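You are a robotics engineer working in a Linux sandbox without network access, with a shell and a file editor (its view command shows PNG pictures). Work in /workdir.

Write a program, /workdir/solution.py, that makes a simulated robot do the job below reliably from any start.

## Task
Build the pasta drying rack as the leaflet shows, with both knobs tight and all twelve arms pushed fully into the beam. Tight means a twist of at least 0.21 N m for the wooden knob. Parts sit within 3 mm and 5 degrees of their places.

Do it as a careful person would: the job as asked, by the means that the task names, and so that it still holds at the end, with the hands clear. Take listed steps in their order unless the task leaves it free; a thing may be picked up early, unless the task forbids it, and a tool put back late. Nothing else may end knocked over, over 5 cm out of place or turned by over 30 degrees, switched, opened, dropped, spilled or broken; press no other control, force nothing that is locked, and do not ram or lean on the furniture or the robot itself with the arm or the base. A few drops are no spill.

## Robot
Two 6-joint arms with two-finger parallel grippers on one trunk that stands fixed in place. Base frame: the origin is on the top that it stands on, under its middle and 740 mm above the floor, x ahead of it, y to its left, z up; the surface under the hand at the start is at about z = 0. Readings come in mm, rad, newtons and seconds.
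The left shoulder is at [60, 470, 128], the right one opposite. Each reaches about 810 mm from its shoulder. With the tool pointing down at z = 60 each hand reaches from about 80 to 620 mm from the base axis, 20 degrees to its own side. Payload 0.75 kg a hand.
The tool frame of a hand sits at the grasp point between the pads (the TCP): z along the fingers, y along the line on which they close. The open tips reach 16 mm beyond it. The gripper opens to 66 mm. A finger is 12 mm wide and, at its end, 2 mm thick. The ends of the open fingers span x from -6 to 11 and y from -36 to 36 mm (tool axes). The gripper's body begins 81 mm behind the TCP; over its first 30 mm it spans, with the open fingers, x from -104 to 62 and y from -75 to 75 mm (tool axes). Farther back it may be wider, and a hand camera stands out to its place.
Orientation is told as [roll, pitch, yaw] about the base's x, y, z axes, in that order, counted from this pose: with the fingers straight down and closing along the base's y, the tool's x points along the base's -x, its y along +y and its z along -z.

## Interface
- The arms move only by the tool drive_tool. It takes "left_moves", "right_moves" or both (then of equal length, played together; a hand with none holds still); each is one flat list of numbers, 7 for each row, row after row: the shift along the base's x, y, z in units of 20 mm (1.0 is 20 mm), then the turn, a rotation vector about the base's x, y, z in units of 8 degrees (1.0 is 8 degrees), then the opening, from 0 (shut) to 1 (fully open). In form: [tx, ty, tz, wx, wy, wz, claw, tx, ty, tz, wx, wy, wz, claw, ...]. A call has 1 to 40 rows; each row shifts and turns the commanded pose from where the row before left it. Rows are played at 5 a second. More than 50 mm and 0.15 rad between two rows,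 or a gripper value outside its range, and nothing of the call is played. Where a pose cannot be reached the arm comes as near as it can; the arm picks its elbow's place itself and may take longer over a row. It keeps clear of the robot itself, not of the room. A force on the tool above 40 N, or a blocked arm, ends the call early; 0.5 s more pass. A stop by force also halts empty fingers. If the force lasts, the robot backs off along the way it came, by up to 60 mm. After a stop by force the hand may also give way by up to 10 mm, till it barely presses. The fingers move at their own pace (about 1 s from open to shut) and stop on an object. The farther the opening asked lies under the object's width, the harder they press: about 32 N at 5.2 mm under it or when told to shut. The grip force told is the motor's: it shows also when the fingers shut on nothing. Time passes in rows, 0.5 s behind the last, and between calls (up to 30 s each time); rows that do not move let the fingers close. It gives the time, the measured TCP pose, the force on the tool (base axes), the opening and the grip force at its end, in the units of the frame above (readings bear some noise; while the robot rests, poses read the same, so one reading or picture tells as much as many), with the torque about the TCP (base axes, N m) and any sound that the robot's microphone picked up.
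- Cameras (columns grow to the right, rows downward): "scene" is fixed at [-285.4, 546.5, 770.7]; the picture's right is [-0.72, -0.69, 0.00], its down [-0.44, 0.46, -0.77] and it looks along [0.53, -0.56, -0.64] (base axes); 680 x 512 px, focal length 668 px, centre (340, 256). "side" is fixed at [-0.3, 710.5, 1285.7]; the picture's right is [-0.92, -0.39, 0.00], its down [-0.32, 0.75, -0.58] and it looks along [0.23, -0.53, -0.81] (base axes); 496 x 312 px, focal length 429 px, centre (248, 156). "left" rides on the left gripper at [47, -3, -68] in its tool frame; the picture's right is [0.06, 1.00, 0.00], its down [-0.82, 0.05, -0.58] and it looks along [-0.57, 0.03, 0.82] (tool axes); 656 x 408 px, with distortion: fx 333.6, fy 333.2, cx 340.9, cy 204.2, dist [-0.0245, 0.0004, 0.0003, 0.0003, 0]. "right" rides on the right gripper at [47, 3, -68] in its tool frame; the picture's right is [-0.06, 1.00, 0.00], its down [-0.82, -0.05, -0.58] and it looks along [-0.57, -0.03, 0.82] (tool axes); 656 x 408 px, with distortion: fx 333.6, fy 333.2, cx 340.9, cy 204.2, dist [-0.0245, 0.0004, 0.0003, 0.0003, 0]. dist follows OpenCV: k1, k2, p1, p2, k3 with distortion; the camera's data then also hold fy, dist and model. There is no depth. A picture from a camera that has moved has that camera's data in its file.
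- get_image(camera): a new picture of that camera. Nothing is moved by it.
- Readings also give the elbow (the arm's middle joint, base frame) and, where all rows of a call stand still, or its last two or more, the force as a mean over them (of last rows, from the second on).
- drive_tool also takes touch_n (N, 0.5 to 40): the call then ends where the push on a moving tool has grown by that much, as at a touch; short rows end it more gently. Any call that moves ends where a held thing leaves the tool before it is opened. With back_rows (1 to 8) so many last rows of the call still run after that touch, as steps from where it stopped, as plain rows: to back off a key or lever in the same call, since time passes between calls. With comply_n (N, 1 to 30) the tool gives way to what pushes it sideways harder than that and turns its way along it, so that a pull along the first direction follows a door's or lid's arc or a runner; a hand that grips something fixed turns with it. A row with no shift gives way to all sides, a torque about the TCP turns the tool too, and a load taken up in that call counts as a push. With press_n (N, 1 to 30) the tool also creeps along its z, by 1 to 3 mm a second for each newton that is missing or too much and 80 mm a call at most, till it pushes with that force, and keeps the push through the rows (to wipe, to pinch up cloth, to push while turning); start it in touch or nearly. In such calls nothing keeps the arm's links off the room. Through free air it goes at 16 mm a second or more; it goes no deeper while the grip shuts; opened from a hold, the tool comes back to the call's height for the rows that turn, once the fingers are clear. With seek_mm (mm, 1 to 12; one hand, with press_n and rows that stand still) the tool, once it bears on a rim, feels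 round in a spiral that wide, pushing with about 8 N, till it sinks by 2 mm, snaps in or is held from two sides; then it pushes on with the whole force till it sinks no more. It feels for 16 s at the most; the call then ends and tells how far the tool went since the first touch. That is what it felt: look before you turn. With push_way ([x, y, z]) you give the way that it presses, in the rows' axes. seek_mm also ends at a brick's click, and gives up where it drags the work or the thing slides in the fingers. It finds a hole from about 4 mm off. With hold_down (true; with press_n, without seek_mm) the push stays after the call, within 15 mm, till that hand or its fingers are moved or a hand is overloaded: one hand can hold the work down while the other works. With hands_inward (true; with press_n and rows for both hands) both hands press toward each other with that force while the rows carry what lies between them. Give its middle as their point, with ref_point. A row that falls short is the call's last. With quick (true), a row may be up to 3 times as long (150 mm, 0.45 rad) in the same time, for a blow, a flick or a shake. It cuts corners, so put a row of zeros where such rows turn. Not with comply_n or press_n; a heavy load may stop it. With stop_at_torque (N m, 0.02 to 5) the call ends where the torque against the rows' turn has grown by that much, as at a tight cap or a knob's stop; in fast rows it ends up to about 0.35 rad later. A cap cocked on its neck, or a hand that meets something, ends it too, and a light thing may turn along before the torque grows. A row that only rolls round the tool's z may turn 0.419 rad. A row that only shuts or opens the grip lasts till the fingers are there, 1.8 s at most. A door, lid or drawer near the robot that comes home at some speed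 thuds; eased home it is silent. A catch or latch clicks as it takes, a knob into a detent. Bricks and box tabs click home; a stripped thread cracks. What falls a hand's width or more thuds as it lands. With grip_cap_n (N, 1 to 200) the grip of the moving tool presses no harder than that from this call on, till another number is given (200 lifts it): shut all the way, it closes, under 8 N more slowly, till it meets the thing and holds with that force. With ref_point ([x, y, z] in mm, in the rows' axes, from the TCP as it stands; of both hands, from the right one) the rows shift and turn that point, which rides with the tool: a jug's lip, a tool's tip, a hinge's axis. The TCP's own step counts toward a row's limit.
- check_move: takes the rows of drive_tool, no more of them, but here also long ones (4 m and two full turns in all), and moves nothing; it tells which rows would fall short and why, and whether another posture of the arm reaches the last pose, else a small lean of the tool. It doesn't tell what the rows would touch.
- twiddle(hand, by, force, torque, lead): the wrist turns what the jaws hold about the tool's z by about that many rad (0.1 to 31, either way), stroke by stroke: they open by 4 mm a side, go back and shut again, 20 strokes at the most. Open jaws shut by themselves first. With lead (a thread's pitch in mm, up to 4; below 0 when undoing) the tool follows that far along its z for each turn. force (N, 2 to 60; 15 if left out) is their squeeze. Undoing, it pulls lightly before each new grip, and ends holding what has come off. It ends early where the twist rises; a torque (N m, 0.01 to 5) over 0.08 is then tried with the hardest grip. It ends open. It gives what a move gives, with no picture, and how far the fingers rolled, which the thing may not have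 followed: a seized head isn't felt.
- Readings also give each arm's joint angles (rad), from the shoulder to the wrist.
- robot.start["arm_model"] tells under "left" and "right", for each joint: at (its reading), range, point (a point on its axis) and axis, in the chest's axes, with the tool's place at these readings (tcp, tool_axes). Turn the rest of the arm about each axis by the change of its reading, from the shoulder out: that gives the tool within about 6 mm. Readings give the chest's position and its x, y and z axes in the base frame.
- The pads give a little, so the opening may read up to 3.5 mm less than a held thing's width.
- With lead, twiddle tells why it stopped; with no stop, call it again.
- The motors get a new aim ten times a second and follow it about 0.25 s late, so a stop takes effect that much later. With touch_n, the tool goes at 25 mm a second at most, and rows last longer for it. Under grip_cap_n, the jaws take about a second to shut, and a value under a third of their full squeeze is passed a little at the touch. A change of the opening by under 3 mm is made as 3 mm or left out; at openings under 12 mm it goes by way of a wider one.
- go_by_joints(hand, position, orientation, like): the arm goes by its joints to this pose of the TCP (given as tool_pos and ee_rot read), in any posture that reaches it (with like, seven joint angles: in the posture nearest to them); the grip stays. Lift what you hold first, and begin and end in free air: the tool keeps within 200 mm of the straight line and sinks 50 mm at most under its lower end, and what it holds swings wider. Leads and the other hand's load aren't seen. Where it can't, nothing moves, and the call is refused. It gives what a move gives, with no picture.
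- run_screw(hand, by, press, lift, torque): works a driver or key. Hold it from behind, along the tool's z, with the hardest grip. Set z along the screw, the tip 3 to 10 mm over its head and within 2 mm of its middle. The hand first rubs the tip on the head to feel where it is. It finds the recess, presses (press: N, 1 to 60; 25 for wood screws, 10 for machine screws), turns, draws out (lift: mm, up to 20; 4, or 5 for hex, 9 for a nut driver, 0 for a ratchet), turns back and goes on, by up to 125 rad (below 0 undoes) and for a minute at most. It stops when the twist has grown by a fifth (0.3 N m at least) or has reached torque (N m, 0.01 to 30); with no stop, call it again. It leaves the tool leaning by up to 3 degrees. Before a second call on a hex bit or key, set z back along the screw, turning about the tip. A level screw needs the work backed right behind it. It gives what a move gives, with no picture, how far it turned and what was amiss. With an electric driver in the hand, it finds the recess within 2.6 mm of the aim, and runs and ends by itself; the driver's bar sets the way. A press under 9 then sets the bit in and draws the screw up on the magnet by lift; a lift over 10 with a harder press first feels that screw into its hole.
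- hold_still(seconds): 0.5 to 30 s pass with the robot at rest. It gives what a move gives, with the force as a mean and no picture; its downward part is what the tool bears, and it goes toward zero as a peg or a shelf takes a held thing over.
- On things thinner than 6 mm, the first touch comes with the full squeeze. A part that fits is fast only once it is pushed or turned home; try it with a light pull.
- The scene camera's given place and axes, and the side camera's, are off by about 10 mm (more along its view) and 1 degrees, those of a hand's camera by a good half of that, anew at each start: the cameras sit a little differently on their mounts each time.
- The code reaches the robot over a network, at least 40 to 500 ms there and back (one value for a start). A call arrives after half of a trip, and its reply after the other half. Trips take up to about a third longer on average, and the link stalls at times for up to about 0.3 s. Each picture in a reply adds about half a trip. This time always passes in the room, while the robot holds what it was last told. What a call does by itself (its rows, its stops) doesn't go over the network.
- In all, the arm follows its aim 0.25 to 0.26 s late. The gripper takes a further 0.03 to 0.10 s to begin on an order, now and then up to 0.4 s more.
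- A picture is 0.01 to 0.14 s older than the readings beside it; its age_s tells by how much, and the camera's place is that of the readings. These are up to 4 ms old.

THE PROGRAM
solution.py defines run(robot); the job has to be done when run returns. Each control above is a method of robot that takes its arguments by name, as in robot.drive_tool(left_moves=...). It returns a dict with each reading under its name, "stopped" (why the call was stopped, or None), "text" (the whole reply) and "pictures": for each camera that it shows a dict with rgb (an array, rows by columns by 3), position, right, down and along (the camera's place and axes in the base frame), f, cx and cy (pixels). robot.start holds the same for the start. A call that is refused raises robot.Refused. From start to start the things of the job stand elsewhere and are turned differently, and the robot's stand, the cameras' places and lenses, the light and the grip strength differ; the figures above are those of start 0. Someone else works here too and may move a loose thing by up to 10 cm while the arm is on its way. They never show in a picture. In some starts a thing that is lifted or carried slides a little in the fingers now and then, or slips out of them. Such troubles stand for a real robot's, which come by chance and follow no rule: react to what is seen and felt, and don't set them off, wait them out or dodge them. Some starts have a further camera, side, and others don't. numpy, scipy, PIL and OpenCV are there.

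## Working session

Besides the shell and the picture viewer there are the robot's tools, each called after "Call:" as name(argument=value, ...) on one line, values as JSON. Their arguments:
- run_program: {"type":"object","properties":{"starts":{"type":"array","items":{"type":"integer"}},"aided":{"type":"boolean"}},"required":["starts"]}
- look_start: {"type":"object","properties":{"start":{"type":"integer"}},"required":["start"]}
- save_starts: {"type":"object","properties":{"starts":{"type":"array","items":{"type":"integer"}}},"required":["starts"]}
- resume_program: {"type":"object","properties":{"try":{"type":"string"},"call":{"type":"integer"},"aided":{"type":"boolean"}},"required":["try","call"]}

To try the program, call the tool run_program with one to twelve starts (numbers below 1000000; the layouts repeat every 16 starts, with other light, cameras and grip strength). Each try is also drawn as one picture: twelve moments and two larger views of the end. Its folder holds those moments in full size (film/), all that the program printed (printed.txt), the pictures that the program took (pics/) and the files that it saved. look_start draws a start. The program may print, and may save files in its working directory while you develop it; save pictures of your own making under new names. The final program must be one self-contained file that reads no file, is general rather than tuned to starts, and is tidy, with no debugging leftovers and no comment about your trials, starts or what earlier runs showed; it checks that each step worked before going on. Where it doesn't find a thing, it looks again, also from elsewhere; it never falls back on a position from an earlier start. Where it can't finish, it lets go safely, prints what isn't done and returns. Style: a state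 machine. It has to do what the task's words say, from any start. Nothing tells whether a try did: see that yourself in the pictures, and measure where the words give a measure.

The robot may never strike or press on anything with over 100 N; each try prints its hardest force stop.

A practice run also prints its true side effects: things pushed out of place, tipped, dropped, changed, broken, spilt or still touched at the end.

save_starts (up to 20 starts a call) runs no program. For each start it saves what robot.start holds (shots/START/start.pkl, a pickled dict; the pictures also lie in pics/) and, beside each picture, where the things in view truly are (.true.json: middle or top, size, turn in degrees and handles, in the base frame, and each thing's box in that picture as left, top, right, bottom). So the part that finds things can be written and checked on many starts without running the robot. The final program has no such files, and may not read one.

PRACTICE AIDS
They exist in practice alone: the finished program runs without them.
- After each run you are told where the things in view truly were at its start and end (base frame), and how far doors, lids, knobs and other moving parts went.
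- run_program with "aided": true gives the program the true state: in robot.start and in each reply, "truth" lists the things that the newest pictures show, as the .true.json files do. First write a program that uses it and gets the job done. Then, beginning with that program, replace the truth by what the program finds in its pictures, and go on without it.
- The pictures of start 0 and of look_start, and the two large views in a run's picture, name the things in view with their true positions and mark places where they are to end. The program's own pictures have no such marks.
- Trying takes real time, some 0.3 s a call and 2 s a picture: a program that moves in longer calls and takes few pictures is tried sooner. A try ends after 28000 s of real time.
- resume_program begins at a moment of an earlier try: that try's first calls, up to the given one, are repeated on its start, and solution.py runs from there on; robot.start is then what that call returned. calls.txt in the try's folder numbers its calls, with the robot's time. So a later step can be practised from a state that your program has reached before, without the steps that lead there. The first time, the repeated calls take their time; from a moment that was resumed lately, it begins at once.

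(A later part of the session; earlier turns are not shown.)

```bash
cd /workdir && cat src/h_sight.py
```

```text
from g_room import *  # dev


# ---------------------------------------------------------------- finding and following parts in pictures

SIZES = {'base': (270, 70, 30), 'beam': (270, 40, 26), 'post': (215, 30, 30), 'foot': (160, 30, 30),
         'arm': (150, 10, 24), 'knob': (25, 25, 22)}
DARK_KINDS = ('foot', 'beam')
RESTS = {'base': [shift(z=15)],
         'beam': [shift(z=13), pose(rx(np.pi / 2), (0, 0, 20))],
         'post': [shift(8, 0, 15), pose(rz(np.pi), (-8, 0, 15))],
         'foot': [pose(rx(k * np.pi / 2), (0, 0, 15)) for k in range(4)],
         'arm': [shift(z=19), shift(z=5)],
         'knob': [shift(z=11)]}
FINGER_MASK = np.array([(8.7, 0, 15.9), (8.7, 1.8, 15.9), (18, 22.5, -30.4), (18, 70, -30.4), (-23.5, 70, -44.4),
                        (-23.5, 6.1, -44.4), (-1.5, 0, 15.9)])
FIT_NOISE = spread(0.15, 0.08)
CELL = 2.5   # mm, of the maps that show the table from above


def flat(T, mm, degrees):
    """The covariance, in its own axes, of a thing at T that may have slid and turned on the table."""
    return turned(spread((mm, mm, 0.01), (0.001, 0.001, degrees)), T[:3, :3])


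class Sight(View):
    """A picture together with what is known of the room."""

    def __init__(self, room, name, picture):
        super().__init__(picture)
        self.room, self.belief, self.camera = room, room.belief, room.cameras[name]
        self.name = name  # dev
        self.tones = None
        mask = np.zeros((self.h, self.w), np.uint8)
        back = inv(self.camera.world)
        balls = [(np.linspace((0, 0, 20), (-180, 0, 585), 30), np.r_[50, 45, 40, np.full(27, 30)])]
        for hand in room.hands:
            if hand.camera is self.camera:
                for side in (-1, 1):
                    corners = apply(inv(self.camera.T), (FINGER_MASK + (0, hand.gap / 2, 0)) * (1, side, 1))
                    cv2.fillPoly(mask, [np.round(self.project(corners)).astype(np.int32)], 1)
            else:
                (centres,), radii = hand.balls(hand.q[None], hand.gap)
                balls.append((centres, radii))
        for centres, radii in balls:
            for centre, radius in zip(apply(back, centres), radii):
                if centre[2] > radius:
                    across = unit(np.cross(centre, EX))
                    rim = [centre + 1.05 * radius * rmat(a * unit(centre)) @ across for a in np.arange(10) * np.pi / 5]
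                    cv2.fillConvexPoly(mask, np.round(self.project(np.array(rim))).astype(np.int32), 1)
        self.hidden = cv2.dilate(mask, np.ones((7, 7))) > 0

    # -- following what is known

    def screens(self, shape, T, part=None):
        """The other parts that may hide some of a shape at T."""
        camera = self.camera.world
        points = apply(T, outline_points(shape, inv(T)[:3, 3], self.f, 10.0)[0])
        backs = [(other.shape, inv(other.world) @ camera) for other in self.room.parts if other is not part]
        return [(other, back) for other, back in backs if blocked(other, back[:3, 3], apply(back, points), -6).any()]

    def share(self, shape, T, part=None):
        """How many points of the shape's outline show, and what share of all that is."""
        eye = inv(T)[:3, 3]
        whole = np.count_nonzero(~blocked(shape, eye, outline_points(shape, eye, self.f)[0]))
        count = Outline(self, shape, T).count and Outline(self, shape, T, self.screens(shape, T, part)).count
        return count, count / max(whole, 1)

    def follow(self, part, doubt=None):
        """Takes in where a known part shows. True if it is there, False if not, None if the picture can't tell.

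        `doubt` is a node and a covariance: how that node may have moved since it was last seen."""
        T, J = self.belief.relative(self.camera, part)
        count, share = self.share(part.shape, T, part)
        if count < 12 or (count < 40 and share < 0.5):
            return None
        covariance, screens = J @ self.belief.P @ J.T + 4 * FIT_NOISE, self.screens(part.shape, T, part)
        noise = self.noise(part.kind, T)
        fit = match(self, part.shape, T, covariance, screens)
        steady = fit.support > 0.6 and self.belief.surprise(self.camera, part, fit, noise) < 30
        if doubt is not None:
            node, moved = doubt
            wider = match(self, part.shape, T, covariance + J[:, node.index] @ moved @ J[:, node.index].T, screens)
            if wider.support > 0.7 and (not steady or wider.score > fit.score + 0.03):
                self.belief.loosen(node, moved)
                fit, steady = wider, True
        note('follow', self, part, fit, T, steady, fit is not None and doubt is not None and fit is wider)  # dev
        if steady:
            self.belief.measure(self.camera, part, fit, noise)
        return steady or (False if share > 0.5 else None)

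    def noise(self, kind, T):
        """The errors that all edges of a fitted shape share."""
        ray = T[:3, :3].T @ T[:3, 3]
        blur = 0.3 * norm(ray) / self.f
        covariance, scale = FIT_NOISE + spread(blur, 0), (0.2 + blur) / SIZES.get(kind, [40])[0]
        if kind == 'leaflet':
            covariance = spread(3, 2)
        covariance[:3, :3] += np.outer(ray, ray) * scale ** 2
        return covariance

    def follow_all(self, parts):
        """Follows the parts, those that show best first. Gives those that are not where they were."""
        back = inv(self.camera.world)
        ranked = sorted(parts, key=lambda part: -Outline(self, part.shape, back @ part.world).count)
        return [part for part in ranked if self.follow(part) is False]

    def follow_fingers(self, hand):
        """Takes in where the fingers show to their own camera."""
        hidden, self.hidden = self.hidden, np.zeros_like(self.hidden)
        T, covariance = self.belief.predict(hand.camera, hand.tool)
        fit = match(self, finger_shape(hand.gap), T, covariance + FIT_NOISE)
        self.hidden, self.maps = hidden, {}
        note('fingers', self, hand, fit, T)  # dev
        if fit.support > 0.7:
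            self.belief.measure(hand.camera, hand.tool, fit, spread(0.3, 0.2))

    # -- finding what is not known

    def from_above(self, image, x, y, z):
        """The image's values at points of the room, and whether each of them shows."""
        points = apply(inv(self.camera.world), np.stack(np.broadcast_arrays(x, y, z), -1))
        pixels = self.project(points).astype(np.float32)
        shown = self.shows(pixels.reshape(-1, 2), 1).reshape(pixels.shape[:-1]) & (points[..., 2] > 30)
        return cv2.remap(image, pixels, None, cv2.INTER_LINEAR), shown

    def tone(self):
        """Each pixel's lightness, warmth and yellowness, compared with the table's."""
        if self.tones is None:
            colours = cv2.GaussianBlur(self.smooth, (0, 0), 0.8) + 1
            samples, shown = self.from_above(colours, *np.mgrid[0:620:6, -600:330:6], 0)
            samples = samples[shown] if shown.sum() > 50 else colours[~self.hidden]
            redness = samples[:, 0] / samples[:, 1]
            relative = colours / np.median(samples[redness > 0.88 * np.percentile(redness, 70)], 0)
            light = relative.mean(2)
            self.tones = np.log(light), relative @ [1, 0, -1] / (light + 0.15), relative @ [-0.62, 1, -0.38] / (light + 0.15)
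        return self.tones

    def likeness(self, kind):
        """How much each pixel looks like the wood of this kind of part, from 0 to 1."""
        light, warmth, yellow = self.tone()
        if kind in DARK_KINDS:
            image = np.clip(-yellow / 0.045, -0.3, 1.2)
        else:
            image = (np.clip(yellow / 0.025, -0.5, 1.2) + np.clip(light / 0.45, -0.2, 1)) / 2
        return np.where((warmth > -0.3) & (np.abs(yellow) < 0.2), image, 0).astype(np.float32)

    def silhouette(self, shape, T):
        mask = np.zeros((self.h, self.w), np.uint8)
        points = apply(T, outline_points(shape, inv(T)[:3, 3], self.f)[0])
        points = points[points[:, 2] > 30]
        if len(points) > 2:
            cv2.fillConvexPoly(mask, cv2.convexHull(np.round(self.project(points)).astype(np.int32)), 1)
        return mask

    def unexplained(self, kind):
        """The likeness of all that is not a known thing."""
        image, back = self.likeness(kind), inv(self.camera.world)
        for part in self.room.parts + [self.room.leaflet] * (self.room.leaflet is not None):
            image[cv2.dilate(self.silhouette(part.shape, back @ part.world), np.ones((3, 3))) > 0] = 0
        return image

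    def filled(self, kind, T, image):
        """The share of a part at T that has the colour it should."""
        pixels = self.project(apply(T, SHAPES[kind].balls()[:, :3]))
        u, v = np.round(pixels[self.shows(pixels)]).astype(int).T
        return float((cv2.blur(image, (3, 3))[v, u] > 0.25).mean()) if len(u) else 0.0

    def spill(self, kind, T, image):
        """The share of what lies round a part at T that has the part's colour too."""
        inside = self.silhouette(SHAPES[kind], T)
        ring = (cv2.dilate(inside, np.ones((11, 11))) > cv2.dilate(inside, np.ones((7, 7)))) & ~self.hidden
        return float((cv2.blur(image, (3, 3))[ring] > 0.55 * np.median(image[inside > 0])).mean())

    def find_walls(self):
        """The table ends where its redness does."""
        redness = np.log((self.smooth[..., 0] + 4) / (self.smooth[..., 1] + 4))
        behind = 620 if self.room.leaflet is None else self.room.leaflet.place[0] + 100
        for wall, (x, y) in (('back_wall', np.mgrid[behind:950:2, -600:400:6]),
                             ('right_wall', np.mgrid[-540:-880:-2, 100:640:4][::-1])):
            values, shown = self.from_above(redness, x, y, 0)
            values = cv2.blur(values, (1, 7))
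            drop = (np.clip(values[:-8] - values[8:], -0.15, 0.15) * (shown[:-8] & shown[8:])).mean(1)
            if drop.max() > 0.008:
                setattr(self.room, wall, float((x if wall == 'back_wall' else y)[np.argmax(drop) + 4, 0]))

    def find_leaflet(self):
        """The white sheet that leans behind the kit."""
        light, warmth, _ = self.tone()
        white = ((light > 0.3) & (warmth < -0.28)).astype(np.float32)
        x, y = (v.reshape(-1, 1) for v in np.mgrid[350:750:8, -500:250:8])
        across, up = (v.ravel() for v in np.meshgrid([-235, -195, -100, 0, 100, 195, 235], [-0.1, 0.04, 0.3, 0.6, 0.95, 1.1]))
        inside = (np.abs(across) < 210) & (up > 0) & (up < 1)
        values, shown = self.from_above(white, x + 148.5 * up, y + across, 257 * up + 0 * x)
        votes = ((values - 0.5) * shown) @ np.where(inside, 1.0, -1.0)
        best = np.argmax(votes)
        T = shift(x[best, 0], y[best, 0])
        fit = self.try_pose('leaflet', T, 12, 3)
        if fit.support > 0.55:
            self.room.leaflet = self.enter('leaflet', fit, T)

    def candidates(self, kind, image, most):
        """Poses on the table at which a patch of the part's size and tone shows."""
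        room, (length, width, height) = self.room, SIZES[kind]
        x, y = np.mgrid[-40:room.back_wall + 20:CELL, room.right_wall - 30:room.left_bound + 60:CELL]
        values, shown = self.from_above(image, x, y, height - 6)
        values, middle = values * shown, np.array([x.mean(), y.mean()])
        size = int(np.hypot(*values.shape))
        inner = [int(v / CELL / 2) * 2 + 1 for v in (width, length)]
        outer = [v + 8 for v in inner]
        found = []
        for angle in np.arange(0, np.pi, np.pi if kind == 'knob' else 5 * DEG):
            R = rz(angle)[:2, :2]
            warp = np.column_stack([R[::-1, ::-1], ((np.array(values.shape) - 1) / 2 - R @ [size / 2, size / 2])[::-1]])
            chart = cv2.warpAffine(values, warp, (size, size), flags=cv2.INTER_LINEAR | cv2.WARP_INVERSE_MAP)
            score = (cv2.blur(chart, inner) - cv2.blur(chart, outer)) / (1 - np.prod(inner) / np.prod(outer))
            body, aside = cv2.blur(chart, inner), inner[0] + 2
            score = np.minimum(score, 1.5 * (body - np.maximum(np.roll(body, aside, 1), np.roll(body, -aside, 1))))
            for i, j in zip(*np.nonzero((score > 0.25) & (score == cv2.dilate(score, np.ones((9, 9)))))):
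                found.append((score[i, j], pose(rz(angle), (*(middle + R @ [i - size / 2, j - size / 2] * CELL), 0))))
        kept = []
        for _, T in sorted(found, key=lambda each: -each[0]):
            if len(kept) < most and all((np.abs(between(K, T)[:2]) > (0.6 * length, width + 8)).any() for K in kept):
                kept.append(T)
        return kept

    def try_pose(self, kind, T, mm, degrees):
        """Fits a part that shows near where it would if it rested at T."""
        camera, doubt = self.belief.predict(None, self.camera)
        seen = inv(camera) @ T
        tilt = np.sqrt(np.trace(doubt[3:, 3:]) / 3)
        ray = seen[:3, :3].T @ seen[:3, 3]
        covariance = flat(T, mm, degrees) + spread(0.2, tilt / DEG)
        covariance[:3, :3] += np.outer(ray, ray) * tilt ** 2
        return match(self, SHAPES[kind], seen, covariance, self.screens(SHAPES[kind], seen))

    def enter(self, kind, fit, rest):
        """Makes a newly found part known. It lies as high and as level as the pose `rest`."""
        part = self.belief.add(Part(kind, rest, None), flat(rest, 60, 0.1 if kind == 'knob' else 20) + spread(0.15, 0.05))
        self.belief.measure(self.camera, part, fit, self.noise(kind, fit.T))
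        return part

    def discover(self, kinds, tumbled=False):
        """Looks for the parts of these kinds that are not known yet."""
        for kind in filter(self.room.missing, kinds):
            image = self.unexplained(kind)
            for T in self.candidates(kind, image, self.room.missing(kind) + 3):
                rests = [T @ rest for rest in (RESTS[kind] if tumbled or kind == 'post' else RESTS[kind][:1])]
                fit, rest = max(((self.try_pose(kind, rest, 5, 2.5), rest) for rest in rests), key=lambda each: each[0].score)
                note('candidate', self, kind, fit, rest, image)  # dev
                if self.convincing(kind, fit, image):
                    self.room.parts.append(self.enter(kind, fit, rest))
                    if not self.room.missing(kind):
                        break

    def convincing(self, kind, fit, image):
        """Whether a fit has the edges and the colour of a part, in full view and where nothing else is."""
        centres = apply(self.camera.world @ fit.T, SHAPES[kind].balls()[:, :3])
        return (fit.support > 0.8 and self.filled(kind, fit.T, image) > 0.8 and self.share(SHAPES[kind], fit.T)[1] > 0.85
                and self.spill(kind, fit.T, image) < (0.1 if kind == 'knob' else 0.25)
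                and self.room.obstacles(table=False, fixtures=False).distance(centres, 0.0) > 0)
```

```bash
cd /workdir && cat src/j_plan.py src/k_skills.py
```

```text
from i_motion import *  # dev


# ---------------------------------------------------------------- choosing grasps and places

WIDTHS = {'foot': 30, 'post': 30, 'beam': 40, 'knob': 28, 'arm': 10}
SYMMETRIES = {'foot': [pose(rz(k * np.pi)) for k in range(2)],
              'post': [pose(rx(k * np.pi / 2)) for k in range(4)],
              'beam': [pose(rz(k * np.pi) @ rx(j * np.pi)) for k in range(2) for j in range(2)],
              'knob': [pose(rz(k * np.pi / 4)) for k in range(8)],
              'arm': [pose(rz(k * np.pi) @ rx(j * np.pi / 12)) for k in range(2) for j in range(24)]}
STANDOFF = 70.0   # mm from which a hand looks at what it is about to take


class Seat:
    """A part's place in the rack: pose T in the axes of its holder, entered along `way` for `depth` mm."""

    def __init__(self, name, kind, holder, T, way, depth):
        self.name, self.kind, self.holder, self.T, self.way, self.depth = name, kind, holder, T, way, depth
        self.part = None


def seats():
    """The rack's seats in the order of the leaflet."""
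    out = [Seat('foot', 'foot', 'base', pose(rz(np.pi / 2), (x, 0, 0)), -EZ, 15) for x in (SLOT_X, -SLOT_X)]
    out += [Seat('post', 'post', 'base', pose(ry(-np.pi / 2), (x, 0, 115)), -EZ, TENON) for x in (POST_X, -POST_X)]
    out += [Seat('beam', 'beam', 'base', shift(z=228), -EZ, STUD)]
    out += [Seat('knob', 'knob', 'beam', shift(x, 0, 24), -EZ, STUD - 26) for x in (POST_X, -POST_X)]
    out += [Seat('arm', 'arm', 'beam', pose(rz(side * np.pi / 2), (x, side * 80, 0)), -side * EY, 15)
            for side in (1, -1) for x in ARM_XS]
    return out


class Plan:
    """Which hand takes which part, with its tool where in the part's axes, and where the part is to go."""

    def __init__(self, hand, part, grasp, goal, cost):
        self.hand, self.part, self.grasp, self.goal, self.cost = hand, part, grasp, goal, cost


# The arms are far less exact than the fits are tight. So a part is tilted till one corner or edge of it dips into
# the seat with room to spare, led sideways against the seat's wall, and only then set straight.
# For each kind: the middle of the face that enters, the corner that leads, the ways round that this can be done, and
# the steps: where that corner is (mm, z out of the seat), how the part is tilted (degrees), how it is pushed (N).
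ENTRIES = {
    'foot': ((0, 0, 0), (15, 35, 0), (0, 180), [
        ((-4, 5, 17), (-5, 12, 0), (0, 0, 0)),
        ((-4, 5, 6), (-5, 12, 0), (0, 0, 0)),
        ((-4, -1.5, 6), (-5, 12, 0), (0, 0, 0)),
        ((-4, -1.5, -2.5), (0, 12, 0), (0, 0, 0)),
        ((2.5, -1, -2.5), (0, 12, 0), (0.2, 0, 0)),
        ((3, -1, -2.5), (-1, 0, 0), (0.2, 0, -0.5)),
        ((1.5, 0, -3), (0, 0, 2), (0, 0, -1)),
        ((1, 0, -3), (0, 0, -2), (0, 0, -1)),
        ((0.5, 0, -5), (0, 0, 0), (0, 0, -3))]),
    'post': ((-100 - TENON, 0, 0), (10, 10, 0), (0, 90, 180, 270), [
        ((-4, -4, 9), (-12, 12, 0), (0, 0, 0)),
        ((-4, -4, -2.5), (-12, 12, 0), (0, 0, 0)),
        ((2.5, 2.5, -2.5), (-12, 12, 0), (0.15, 0.15, 0)),
        ((3, 3, -3), (0, 0, 0), (0.15, 0.15, -0.5)),
        ((1.5, 1.5, -4), (0, 0, 3), (0, 0, -1)),
        ((1, 1, -4), (0, 0, -3), (0, 0, -1)),
        ((0, 0, -6), (0, 0, 0), (0, 0, -2))]),
    'beam': ((0, 0, -13), (4, 0, 0), (90, 270), [
        ((2.5, 0, 9), (0, 20, 0), (0, 0, 0)),
        ((2.5, 0, -1.5), (0, 20, 0), (0, 0, -1)),
        ((0.5, 2, -1.5), (0, 20, 0), (0, 0, -1)),
        ((-1.5, -2, -2), (0, 20, 0), (-0.2, 0, -1)),
        ((-3, 0, -2), (0, 20, 0), (-0.3, 0, -1)),
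        ((-3, 0, -3), (0, 0, 0), (-0.3, 0, -1)),
        ((0, 0, -6), (0, 0, 0), (0, 0, -2))])}


class Entry:
    """One way round of leading a held part into its seat."""

    def __init__(self, plan, seat, holder, turn):
        self.hand, self.part, self.holder, self.depth = plan.hand, plan.part, holder, seat.depth
        face, corner, _, self.steps = ENTRIES[seat.kind]
        axes = frame(-seat.way, np.cross(EX, seat.way)) @ rz(turn * DEG)
        home = pose(axes, apply(seat.T, face)) @ shift(*corner)
        self.mouth, self.corner = home @ shift(z=seat.depth), inv(plan.goal) @ home

    @property
    def point(self):
        """The leading corner in the tool's axes."""
        return (self.part.T @ self.corner)[:3, 3]

    def tool(self, place, tilt=(0, 0, 0)):
        return self.holder.world @ self.mouth @ pose(rmat(np.multiply(tilt, DEG)), place) @ inv(self.part.T @ self.corner)

    def push(self, force):
        return (self.holder.world @ self.mouth)[:3, :3] @ force

    def offset(self):
        """Where the leading corner is, from the mouth of the seat."""
        return between(self.holder.world @ self.mouth, self.part.world @ self.corner)


def grasp_at(point, axis, closing, lean, pad):
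    """The tool pose that has the spot `pad` mm along its fingers at the point, and leans along the axis."""
    down = np.cross(axis, closing)
    down = -down * np.sign(down[2])
    return pose(frame(np.cos(lean * DEG) * down + np.sin(lean * DEG) * axis, closing), point) @ shift(-3, 0, -pad)


def grasps(kind, T):
    """The ways to take a part that lies at T: tool poses in the part's axes, and what speaks against each."""
    axis, centre, out = T[:3, 0], T[:3, 3], []
    if kind == 'knob':
        for turn in np.arange(12) * np.pi / 6:
            axis, closing = rz(turn)[:, :2].T
            out += [(grasp_at(centre + EZ, axis, closing, lean, 10) @ shift(3), abs(lean) / 30) for lean in (0, -25, 25, -45, 45)]
    elif kind == 'arm':
        for tip in (axis, -axis):
            closing = unit(np.cross(EZ, tip))
            out += [(grasp_at(centre + 20 * tip, tip, closing, lean, 9), abs(lean - 35) / 30) for lean in (20, 28, 35)]
    else:
        closing = min(T[:3, 1], T[:3, 2], key=lambda v: abs(v[2]))
        point, pad = {'foot': (centre + 9 * EZ, 12), 'post': (centre, 8), 'beam': (centre, 9)}[kind]
        out += [(grasp_at(point, axis, side * closing, lean, pad), (lean / 40) ** 2)
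                for side in (1, -1) for lean in range(-50, 51, 10)]
    return inv(T) @ np.array([tool for tool, _ in out]), np.array([cost for _, cost in out])


class Planner:
    """Weighs what the hands can reach. An arm that is idle is taken to make way."""

    def __init__(self, room):
        self.room = room

    def strain(self, hand, tools, aways, solids, gap):
        """The cost of working at each tool pose and of coming from the pose beside it; infinite where that can't be."""
        q, away = hand.posture(tools), hand.posture(aways)
        free = np.minimum(leeway(q), leeway(away))
        cost = np.where((free > 0) & (np.abs(q - away).max(1) < 0.9), 0.04 / (np.abs(free) + 0.05), np.inf)
        able = np.isfinite(cost)
        if able.any():
            room = np.minimum(self.room.clearance(hand, q[able], solids, gap, other=False),
                              self.room.clearance(hand, away[able], solids, gap, other=False) - 4)
            centres, radii = hand.balls(q[able], gap)
            room[(centres[..., 2] - radii).min(1) < 0] = -1
            cost[able] += np.where(room > 0, 6 / (np.abs(room) + 3), np.inf)
        return cost

    def taking(self, hand, part, T, choices):
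        """The cost of each grasp of a part at T."""
        solids = self.room.obstacles([part], table=False)
        return self.strain(hand, T @ choices, T @ choices @ shift(z=-STANDOFF), solids, WIDTHS[part.kind] + 18)

    def fitting(self, hand, part, seat, choices):
        """For each grasp, the cost of bringing the part to the seat, and which way round it then sits."""
        holder, turns = self.room.all(seat.holder)[0].world, np.array(SYMMETRIES[part.kind])
        tools = ((holder @ seat.T @ turns)[None] @ choices[:, None]).reshape(-1, 4, 4)
        aways = shift(*(holder[:3, :3] @ seat.way * -(seat.depth + 35))) @ tools
        down = -tools[:, 2, 2]
        if part.kind == 'post':
            cost = np.where(down > -0.05, 3 * np.abs(down - 0.45) + 0.8 * (tools[:, 2, 0] < 0), np.inf)
        elif part.kind == 'knob':
            cost = np.where(down > 0.995, 0.0, np.inf)
        elif part.kind == 'arm':
            forward = tools[:, :3, 2] @ (holder[:3, :3] @ seat.way)
            cost = np.where((forward > 0) & (down > 0.45), 2 * tools[:, 2, 1] ** 2, np.inf)
        else:
            cost = np.where(down > 0.5, 0.0, np.inf)
        able = np.isfinite(cost)
        if able.any():
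            solids = self.room.obstacles([part, self.room.all(seat.holder)[0]], table=False)
            cost[able] += self.strain(hand, tools[able], aways[able], solids, WIDTHS[part.kind] + 8)
        cost = cost.reshape(len(choices), -1)
        return cost.min(1), seat.T @ turns[cost.argmin(1)]

    def direct(self, part, T, seat):
        """The best plan that takes a part from T to its seat with one hand, if there is any."""
        choices, own = grasps(part.kind, T)
        best = Plan(None, part, None, None, np.inf)
        for hand in self.room.hands:
            cost = own + self.taking(hand, part, T, choices)
            able = np.nonzero(np.isfinite(cost))[0]
            if len(able):
                more, goals = self.fitting(hand, part, seat, choices[able])
                k = np.argmin(cost[able] + more)
                if cost[able[k]] + more[k] < best.cost:
                    best = Plan(hand, part, choices[able[k]], goals[k], cost[able[k]] + more[k])
        return best

    def entries(self, plan, seat):
        """The ways round in which the hand can lead its load into the seat, the easiest first."""
        holder = self.room.all(seat.holder)[0]
        solids, ranked = self.room.obstacles([plan.part, holder], table=False), []
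        for turn in ENTRIES[seat.kind][2]:
            entry = Entry(plan, seat, holder, turn)
            tilted, straight = entry.tool(*entry.steps[0][:2]), entry.tool((0, 0, 20))
            ranked.append((self.strain(plan.hand, tilted[None], straight[None], solids, plan.hand.gap)[0], turn, entry))
        return [entry for cost, _, entry in sorted(ranked) if np.isfinite(cost)]

    def spots(self, part, keep_free):
        """Poses at which a part could be laid down, the roomiest and handiest first."""
        T, solids = part.world, self.room.obstacles([part], table=False)
        for shape, where in keep_free:
            solids.part(shape, where)
        grid = np.mgrid[60:500:20, -440:240:20, 0:360:360 if part.kind == 'knob' else 30].reshape(3, -1).T
        spots = np.array([pose(rz(turn * DEG) @ T[:3, :3], (x, y, T[2, 3])) for x, y, turn in grid])
        balls = part.shape.balls()
        centres = balls[:, :3] @ np.swapaxes(spots[:, :3, :3], 1, 2) + spots[:, None, :3, 3]
        room = np.minimum(solids.distance(centres, balls[:, 3]), centres[..., 0].min(1) - 10)
        cost = 30 / np.maximum(room, 1) + norm(grid[:, :2] - (220, -60), axis=1) / 300
        order = np.argsort(cost)
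        return spots[order][room[order] > 14]

    def aside(self, part, seat, keep_free):
        """The best plan that lays a part down out of the way, from where it can be brought to the seat."""
        choices, own = grasps(part.kind, part.world)
        spots, plans = self.spots(part, keep_free), [Plan(None, part, None, None, np.inf)]
        for hand in self.room.hands:
            cost = own + self.taking(hand, part, part.world, choices)
            able = np.argsort(cost)[:min(8, np.isfinite(cost).sum())]
            reached = spots[(leeway(hand.posture(spots[:, None] @ choices[able])) > 0.03).any(1)] if len(able) else []
            for rank in np.unique(np.geomspace(1, len(reached), 40).astype(int)) - 1 if len(reached) else ():
                both = cost[able] + self.taking(hand, part, reached[rank], choices[able])
                if np.isfinite(both.min()):
                    total = both.min() + self.direct(part, reached[rank], seat).cost + 0.05 * np.log(1 + rank)
                    plans.append(Plan(hand, part, choices[able[both.argmin()]], reached[rank], total))
        return min(plans, key=lambda plan: plan.cost)
from j_plan import *  # dev


# ---------------------------------------------------------------- taking, laying down and fitting parts

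class Skills(Body):
    """What the hands can do with a part."""

    def rest(self, hand):
        """Takes an arm out of the other's way."""
        goal = np.array([0.25 if hand.side > 0 else 0.1, -0.45, 1.75, 0, 1.6, 0])
        if travel(hand.q, goal) > 80:
            self.go(hand, goal)

    def look(self, hand, doubted=None):
        """Takes in all that the hand's camera shows. Gives whether the doubted part, which may have moved, is there."""
        sight = self.photograph(hand.name)
        found = None
        if hand.load is not None:
            found = sight.follow(hand.load, (hand.load, turned(spread((5, 0.2, 3), (0.3, 5, 0.3)), hand.load.T[:3, :3])))
        sight.follow_all([part for part in self.room.parts if part not in (doubted, hand.load)
                          and norm(part.place - hand.camera.place) < 330])
        if doubted is not None:
            root = self.room.base if doubted.seat else doubted
            found = sight.follow(doubted, (root, flat(root.world, 5, 3)))
        return found

    def take(self, plan):
        hand, part, width = plan.hand, plan.part, WIDTHS[plan.part.kind]
        hand.opening = OPEN
        self.go(hand, hand.posture(part.world @ plan.grasp @ shift(z=-STANDOFF)))
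        if not self.look(hand, part):
            raise Trouble(f'the {part.kind} is not where it was')
        hand.opening = width + 18
        near = plan.grasp @ shift(z=-30)
        self.glide(hand, part.world @ near)
        self.settle(hand, part.world @ near, 3.0)
        if not self.look(hand, part):
            raise Trouble(f'the {part.kind} is not where it was')
        self.glide(hand, part.world @ plan.grasp @ shift(z=-2), 0.25)
        self.settle(hand, part.world @ plan.grasp, 1.5)
        self.grip(hand, 0)
        if not width - 5 < hand.gap < width + 3:
            raise Trouble(f'the fingers did not close on the {part.kind}')
        off = between(plan.grasp, inv(part.world) @ hand.tool.world) * [1, 0, 1, 0, 1, 0]
        T = inv(plan.grasp @ step(off))
        self.belief.reset(part, T, turned(spread((1, 0.3, 1), (0.5, 1, 0.5)), T[:3, :3]), hand.tool)
        hand.load = part
        self.glide(hand, shift(z=60) @ hand.tool.world)

    def lay_down(self, hand, spot):
        part = hand.load
        self.go(hand, hand.posture(shift(z=55) @ spot @ inv(part.T)))
        self.look(hand)
        self.glide(hand, shift(z=10) @ spot @ inv(part.T))
        self.settle(hand, shift(z=1) @ spot @ inv(part.T), 2.0, tries=3)
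        self.grip(hand, WIDTHS[part.kind] + 18)
        off = between(shift(*spot[:3, 3]), part.world @ pose(spot[:3, :3].T)) * [1, 1, 0, 0, 0, 1]
        T = shift(*spot[:3, 3]) @ step(off) @ pose(spot[:3, :3])
        self.belief.reset(part, T, flat(T, 2, 1.5) + FIT_NOISE)
        hand.load = None
        self.glide(hand, hand.tool.world @ shift(z=-STANDOFF))
        self.look(hand, part)

    def watch(self, entry):
        """Makes sure that the hand still holds its load and that the rack is where it was."""
        if self.look(entry.hand, entry.holder) is False:
            raise Trouble(f'the {entry.holder.kind} is not where it was')

    def bear(self, entry, place, tilt=(0, 0, 0), force=(0, 0, 0), speed=0.12):
        self.press(entry.hand, entry.tool(place, tilt), entry.push(force), entry.point, speed)
        note('  bear', place, tilt, force, six(entry.offset()))  # dev

    def hover(self, entry):
        """Brings the held part before its seat."""
        self.go(entry.hand, entry.hand.posture(entry.tool((0, 0, 35))))
        self.watch(entry)

    def enter(self, entry):
        """Leads the held part into the mouth of its seat. Backs out and gives False if it doesn't go in."""
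        hand, (place, tilt, _) = entry.hand, entry.steps[0]
        self.glide(hand, entry.tool(place, tilt), 0.3)
        self.watch(entry)
        self.settle(hand, entry.tool(place, tilt), 1.5, entry.point, tries=2)
        for each in entry.steps[1:]:
            self.bear(entry, *each)
            if abs(each[1][1]) < 1 and entry.offset()[2] < -4.5:
                break
        self.watch(entry)
        offset = entry.offset()
        note('ENTER', entry.part.kind, six(offset))  # dev
        if offset[2] < -2.5 and norm(offset[3:5]) < 3 * DEG:
            return True
        self.bear(entry, (*offset[:2], 20), speed=0.2)
        self.watch(entry)
        return False

    def slide_home(self, entry, force):
        """Pushes the held part on to the bottom of its seat. Gives how far it stays short of that."""
        x, y = entry.offset()[:2]
        self.bear(entry, (x, y, -entry.depth), speed=0.15)
        self.bear(entry, (x, y, -entry.depth), force=(0, 0, -force), speed=0.15)
        self.bear(entry, entry.offset()[:3], force=(0, 0, -2), speed=0.25)
        return entry.offset()[2] + entry.depth

    def let_go(self, entry):
        """Leaves the held part to its holder and draws the hand back."""
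        hand, part = entry.hand, entry.part
        self.grip(hand, WIDTHS[part.kind] + 14)
        self.belief.reset(part, inv(entry.holder.world) @ part.world, spread(3, 1.5), entry.holder)
        hand.load = None
        self.glide(hand, hand.tool.world @ shift(z=-40))

    def poke(self, hand, point, force):
        """Presses down on a point with the tips of the shut fingers."""
        tip = np.array([3.5, 0, 16])
        T = pose(hand.tool.world[:3, :3], point) @ shift(*-tip)
        hand.opening = 8
        self.glide(hand, shift(z=18) @ T, 0.15)
        self.press(hand, T, -force * EZ, tip, 0.15)
        self.press(hand, shift(z=45) @ T, speed=0.3)
```

```bash
cd /workdir && cat src/l_job.py dev/harness.py dev/m.py dev/build.py
```

```text
from k_skills import *  # dev


# ---------------------------------------------------------------- the job

BIG = ('base', 'beam', 'post', 'foot')
SPOTS = ((170, -250), (340, -530), (600, -540), (330, 0), (380, 220), (600, 220), (130, 130))   # these cover the table
WORK_PLACE = pose(rz(6 * DEG), (240, -70, 15))   # where both hands reach all of the rack


class Job(Skills):
    """The state machine. Each state is a method that gives the name of the next one."""

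    def __init__(self, robot):
        super().__init__(robot)
        self.planner, self.seats = Planner(self.room), seats()
        self.state, self.seat, self.plan, self.entry = 'survey', None, None, None

    def run(self):
        while self.state is not None:
            note('checkpoint', self)  # dev
            note('STATE', self.state, self.seat and self.seat.name)  # dev
            self.state = getattr(self, self.state)()

    # -- helpers

    def view(self, hand, point, distance, **options):
        """Takes in all that shows round a point of the table."""
        posture = self.vantage(hand, np.array([*point[:2], 0.0]), distance, **options)
        if posture is not None:
            self.go(hand, posture)
            sight = self.photograph(hand.name)
            sight.follow_fingers(hand)
            sight.follow_all(self.room.parts)
            sight.discover(COUNTS)

    def loose(self, kind=None):
        return [part for part in self.room.parts if part.seat is None and part.kind != 'base' and kind in (None, part.kind)]

    def in_the_way(self, keep_free):
        solids = Solids()
        for shape, T in keep_free:
            solids.part(shape, T)
        return [part for part in self.loose() for balls in [part.balls(part.world)]
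                if solids.distance(balls[:, :3], balls[:, 3]) < 10]

    def park(self, part, keep_free):
        self.plan = self.planner.aside(part, next(seat for seat in self.seats if seat.kind == part.kind and not seat.part), keep_free)
        if self.plan.hand is None:
            raise Trouble(f'no hand can take the {part.kind}')
        return 'set_aside'

    # -- states

    def survey(self):
        room, pictures = self.room, self.robot.start['pictures']
        scene = Sight(room, 'scene', pictures['scene'])
        scene.find_leaflet()
        scene.discover(BIG)
        scene.find_walls()
        for hand in room.hands[::-1]:
            Sight(room, hand.name, pictures[hand.name]).follow_fingers(hand)
            hand.opening = 30
            self.view(hand, (330, -80 + 70 * hand.side), 310)
            hand.opening = OPEN
            self.view(hand, (330, -60 + 100 * hand.side), 280, unlike=hand.q)
            for spot in SPOTS:
                if hand.side * spot[1] > 0:
                    self.view(hand, spot, 350)
            self.rest(hand)
        scene.find_walls()
        note('FOUND', [len(room.all(k)) for k in COUNTS], room.back_wall, room.right_wall)  # dev
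        return 'choose'

    def choose(self):
        room = self.room
        self.seat = seat = next((seat for seat in self.seats if seat.part is None), None)
        if seat.kind == 'knob':
            return None
        feet = [(SHAPES['foot'], room.base.world @ each.T) for each in self.seats if each.kind == 'foot']
        if seat.kind == 'foot':
            for part in self.in_the_way([(SHAPES['foot'], room.base.world @ seat.T)]):
                return self.park(part, feet)
        self.plan = min((self.planner.direct(part, part.world, seat) for part in self.loose(seat.kind)), key=lambda plan: plan.cost)
        if self.plan.hand is None:
            return self.park(self.loose(seat.kind)[0], feet)
        return 'fetch'

    def set_aside(self):
        self.rest(self.room.other(self.plan.hand))
        self.take(self.plan)
        self.lay_down(self.plan.hand, self.plan.goal)
        return 'choose'

    def fetch(self):
        self.rest(self.room.other(self.plan.hand))
        self.take(self.plan)
        return 'insert'

    def insert(self):
        entries = self.planner.entries(self.plan, self.seat)
        if not entries:
            raise Trouble(f'the {self.seat.name} cannot be led in with this grasp')
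        self.hover(entries[0])
        for attempt in range(6):
            self.entry = entries[attempt // 2 % len(entries)]
            if self.enter(self.entry):
                return 'fasten'
        raise Trouble(f'the {self.seat.name} does not go in')

    def fasten(self):
        entry, seat = self.entry, self.seat
        if seat.kind != 'foot':
            short = self.slide_home(entry, 12)
            note('SHORT', short)  # dev
        self.let_go(entry)
        if seat.kind == 'foot':
            self.look(entry.hand)
            note('RELEASED', six(entry.offset()))  # dev
            self.poke(entry.hand, apply(entry.holder.world @ seat.T, (0, 0, 15)), 15)
            self.belief.loosen(entry.part, spread(3, 1.5))
        return 'check'

    def check(self):
        entry, seat = self.entry, self.seat
        entry.part.seat, seat.part = seat, entry.part
        self.grip(entry.hand, OPEN)
        self.look(entry.hand, entry.holder)
        note('CHECK', seat.kind, six(entry.offset() + [0, 0, seat.depth, 0, 0, 0]))  # dev
        return 'choose'


def run(robot):
    Job(robot).run()

# ================= dev harness
import pickle, time, sys, io, base64, zlib, traceback, types, os
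np.set_printoptions(precision=2, suppress=True, linewidth=200)
class Dev:
    out = None; n = 0; log = []; view = None; im = None; truth = []; save_pics = True
def say(*a):
    if Dev.out is None: Dev.out = open('notes.txt', 'w')
    print(Dev.n, *a, file=Dev.out, flush=True)
def flush_picture():
    if Dev.im is not None and Dev.save_pics:
        cv2.imwrite('v%04d_%s.jpg' % (Dev.at, Dev.view.name), Dev.im[..., ::-1], [cv2.IMWRITE_JPEG_QUALITY, 92])
    Dev.im = None
def paint(v, fit, good=(0, 255, 0)):
    if Dev.view is not v or Dev.im is None:
        flush_picture(); Dev.view = v; Dev.at = Dev.n
        Dev.im = cv2.resize((255 * (v.rgb / 255.) ** .75).astype(np.uint8), None, fx=1.5, fy=1.5, interpolation=cv2.INTER_CUBIC)
    if fit.count:
        for (u, w), h in zip(v.project(apply(fit.T, fit.outline.points)), fit.hit):
            cv2.circle(Dev.im, (int(round((u + .5) * 1.5 - .5)), int(round((w + .5) * 1.5 - .5))), 1, good if h > .3 else (255, 0, 0), -1)
def six(xi): return '[%.1f %.1f %.1f | %.1f %.1f %.1f]' % (*xi[:3], *(np.asarray(xi[3:]) / DEG))
def note(what, *a):
    if what == 'follow':
        v, part, fit, T, steady, wider = a
        paint(v, fit, (0, 255, 0) if steady else (255, 160, 0))
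        say('  follow', v.name, part.kind, part.index.start // 6, 'n%d s%.2f' % (fit.count, fit.support), 'ok' if steady else 'NO', 'WIDER' * bool(wider), six(between(T, fit.T)),
            'chi %.0f' % v.belief.surprise(v.camera, part, fit, v.noise(part.kind, T)) if fit.count else '')
    elif what == 'fingers':
        v, hand, fit, T = a; paint(v, fit, (0, 200, 255))
        say('  fingers', hand.name, 'n%d s%.2f' % (fit.count, fit.support), six(between(T, fit.T)))
    elif what == 'candidate':
        v, kind, fit, rest, image = a; ok = fit.count and v.convincing(kind, fit, image)
        if ok: paint(v, fit, (255, 255, 255))
        if fit.support > .7: say('  candidate', v.name, kind, rest[:3, 3].round(), 's%.2f fill %.2f spill %.2f share %.2f' % (fit.support, v.filled(kind, fit.T, image), v.spill(kind, fit.T, image), v.share(SHAPES[kind], fit.T)[1]), 'FOUND' * bool(ok))
    elif what == 'settle':
        hand, miss, T = a; say('  settle', hand.name, six(np.r_[T[:3, :3] @ miss[:3], T[:3, :3] @ miss[3:]]))
    elif what == 'checkpoint': checkpoint(*a)
    else: say(what, *a)
class Pick(pickle.Pickler):
    def persistent_id(s, o):
        if isinstance(o, Rec): return 'robot'
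        if isinstance(o, (type, types.FunctionType)) and globals().get(o.__name__) is o and o.__module__ == Dev.__module__: return o.__name__
def checkpoint(job, tag=''):
    b = io.BytesIO(); Pick(b, 1).dump(job)
    open('c%04d.pkl' % Dev.n, 'wb').write(zlib.compress(b.getvalue()))
def restore(blob, robot):
    class Un(pickle.Unpickler):
        def persistent_load(s, k): return robot if k == 'robot' else globals()[k]
    return Un(io.BytesIO(zlib.decompress(blob))).load()
class Rec:
    def __init__(s, robot):
        s.robot = robot; s.start = robot.start; s.Refused = robot.Refused; s.add('start', {}, robot.start)
    def add(s, n, kw, r):
        e = {k: v for k, v in r.items() if k != 'pictures'}
        e['pictures'] = {c: dict(p, rgb=None) for c, p in r.get('pictures', {}).items()}
        Dev.log.append((Dev.n, n, kw, e))
        if r.get('truth'): Dev.truth = r['truth']
    def __getattr__(s, n):
        def f(**kw):
            Dev.n += 1
            r = getattr(s.robot, n)(**kw); s.add(n, kw, r)
            if n == 'get_image': say('picture', kw['camera']); return r
            hs = [h for h in ('left', 'right') if h + '_moves' in kw or kw.get('hand') == h]
            extra = [l for l in r['text'].split('\n') if not l.startswith(('left_', 'right_', 'clock', 'chest', 'truth')) and 'joints allow' not in l]
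            say(n, {k: (len(v) // 7 if 'moves' in k else np.round(v, 2).tolist() if isinstance(v, (list, float)) else v) for k, v in kw.items()}, 't%.1f' % r['clock'],
                *['p%s F%s M%s gap%.1f' % (r[h + '_tool_pos'], r[h + '_ft_force'], r[h + '_torque'], r[h + '_finger_gap']) for h in hs], ' / '.join(extra)[:600])
            return r
        return f
def run(robot):
    Dev.n = RESUME_AT
    robot = Rec(robot); t = time.time()
    try:
        main(robot, restore(base64.b85decode(RESUME), robot) if RESUME else None)
    except Exception:
        say(traceback.format_exc()); print(traceback.format_exc()[-700:])
    finally:
        flush_picture(); pickle.dump(Dev.log, open('log.pkl', 'wb'))
        print('calls', Dev.n, 'real %.0f s, cpu %.0f s' % (time.time() - t, time.process_time()))
def main(robot, job):
    (job or Job(robot)).run()
"""build.py final | build.py MAIN.py [checkpoint]"""
import sys, glob, re, base64
def source(dev):
    text = '\n\n'.join(open(f).read() for f in sorted(glob.glob('/workdir/src/[a-z]_*.py')))
    lines = [l for l in text.split('\n') if not (l.endswith('# dev') and (not dev or l.startswith('from ')))]
    imports = sorted({l for l in lines if re.match(r'(import|from) ', l)}, key=lambda l: (l.startswith('from'), l))
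    body = re.sub(r'\n{4,}', '\n\n\n', '\n'.join(l for l in lines if l not in imports)).strip('\n')
    return open('/workdir/src/head.txt').read() + '\n'.join(imports) + '\n\n\n' + body + '\n'
if __name__ == '__main__':
    if sys.argv[1] == 'final': text = source(False)
    else:
        text = source(True) + open('/workdir/dev/harness.py').read() + open(sys.argv[1]).read()
        if len(sys.argv) > 2:
            text += '\nRESUME_AT = %d\nRESUME = %r\n' % (int(re.findall(r'c(\d+)\.pkl', sys.argv[2])[0]), base64.b85encode(open(sys.argv[2], 'rb').read()))
        else: text += '\nRESUME_AT = 0\nRESUME = None\n'
    compile(text, 'solution.py', 'exec')
    open('/workdir/solution.py', 'w').write(text); print(len(text.split('\n')), 'lines')
```

```bash
cd /workdir && python3 dev/build.py dev/m.py
```

```text
1860 lines
```

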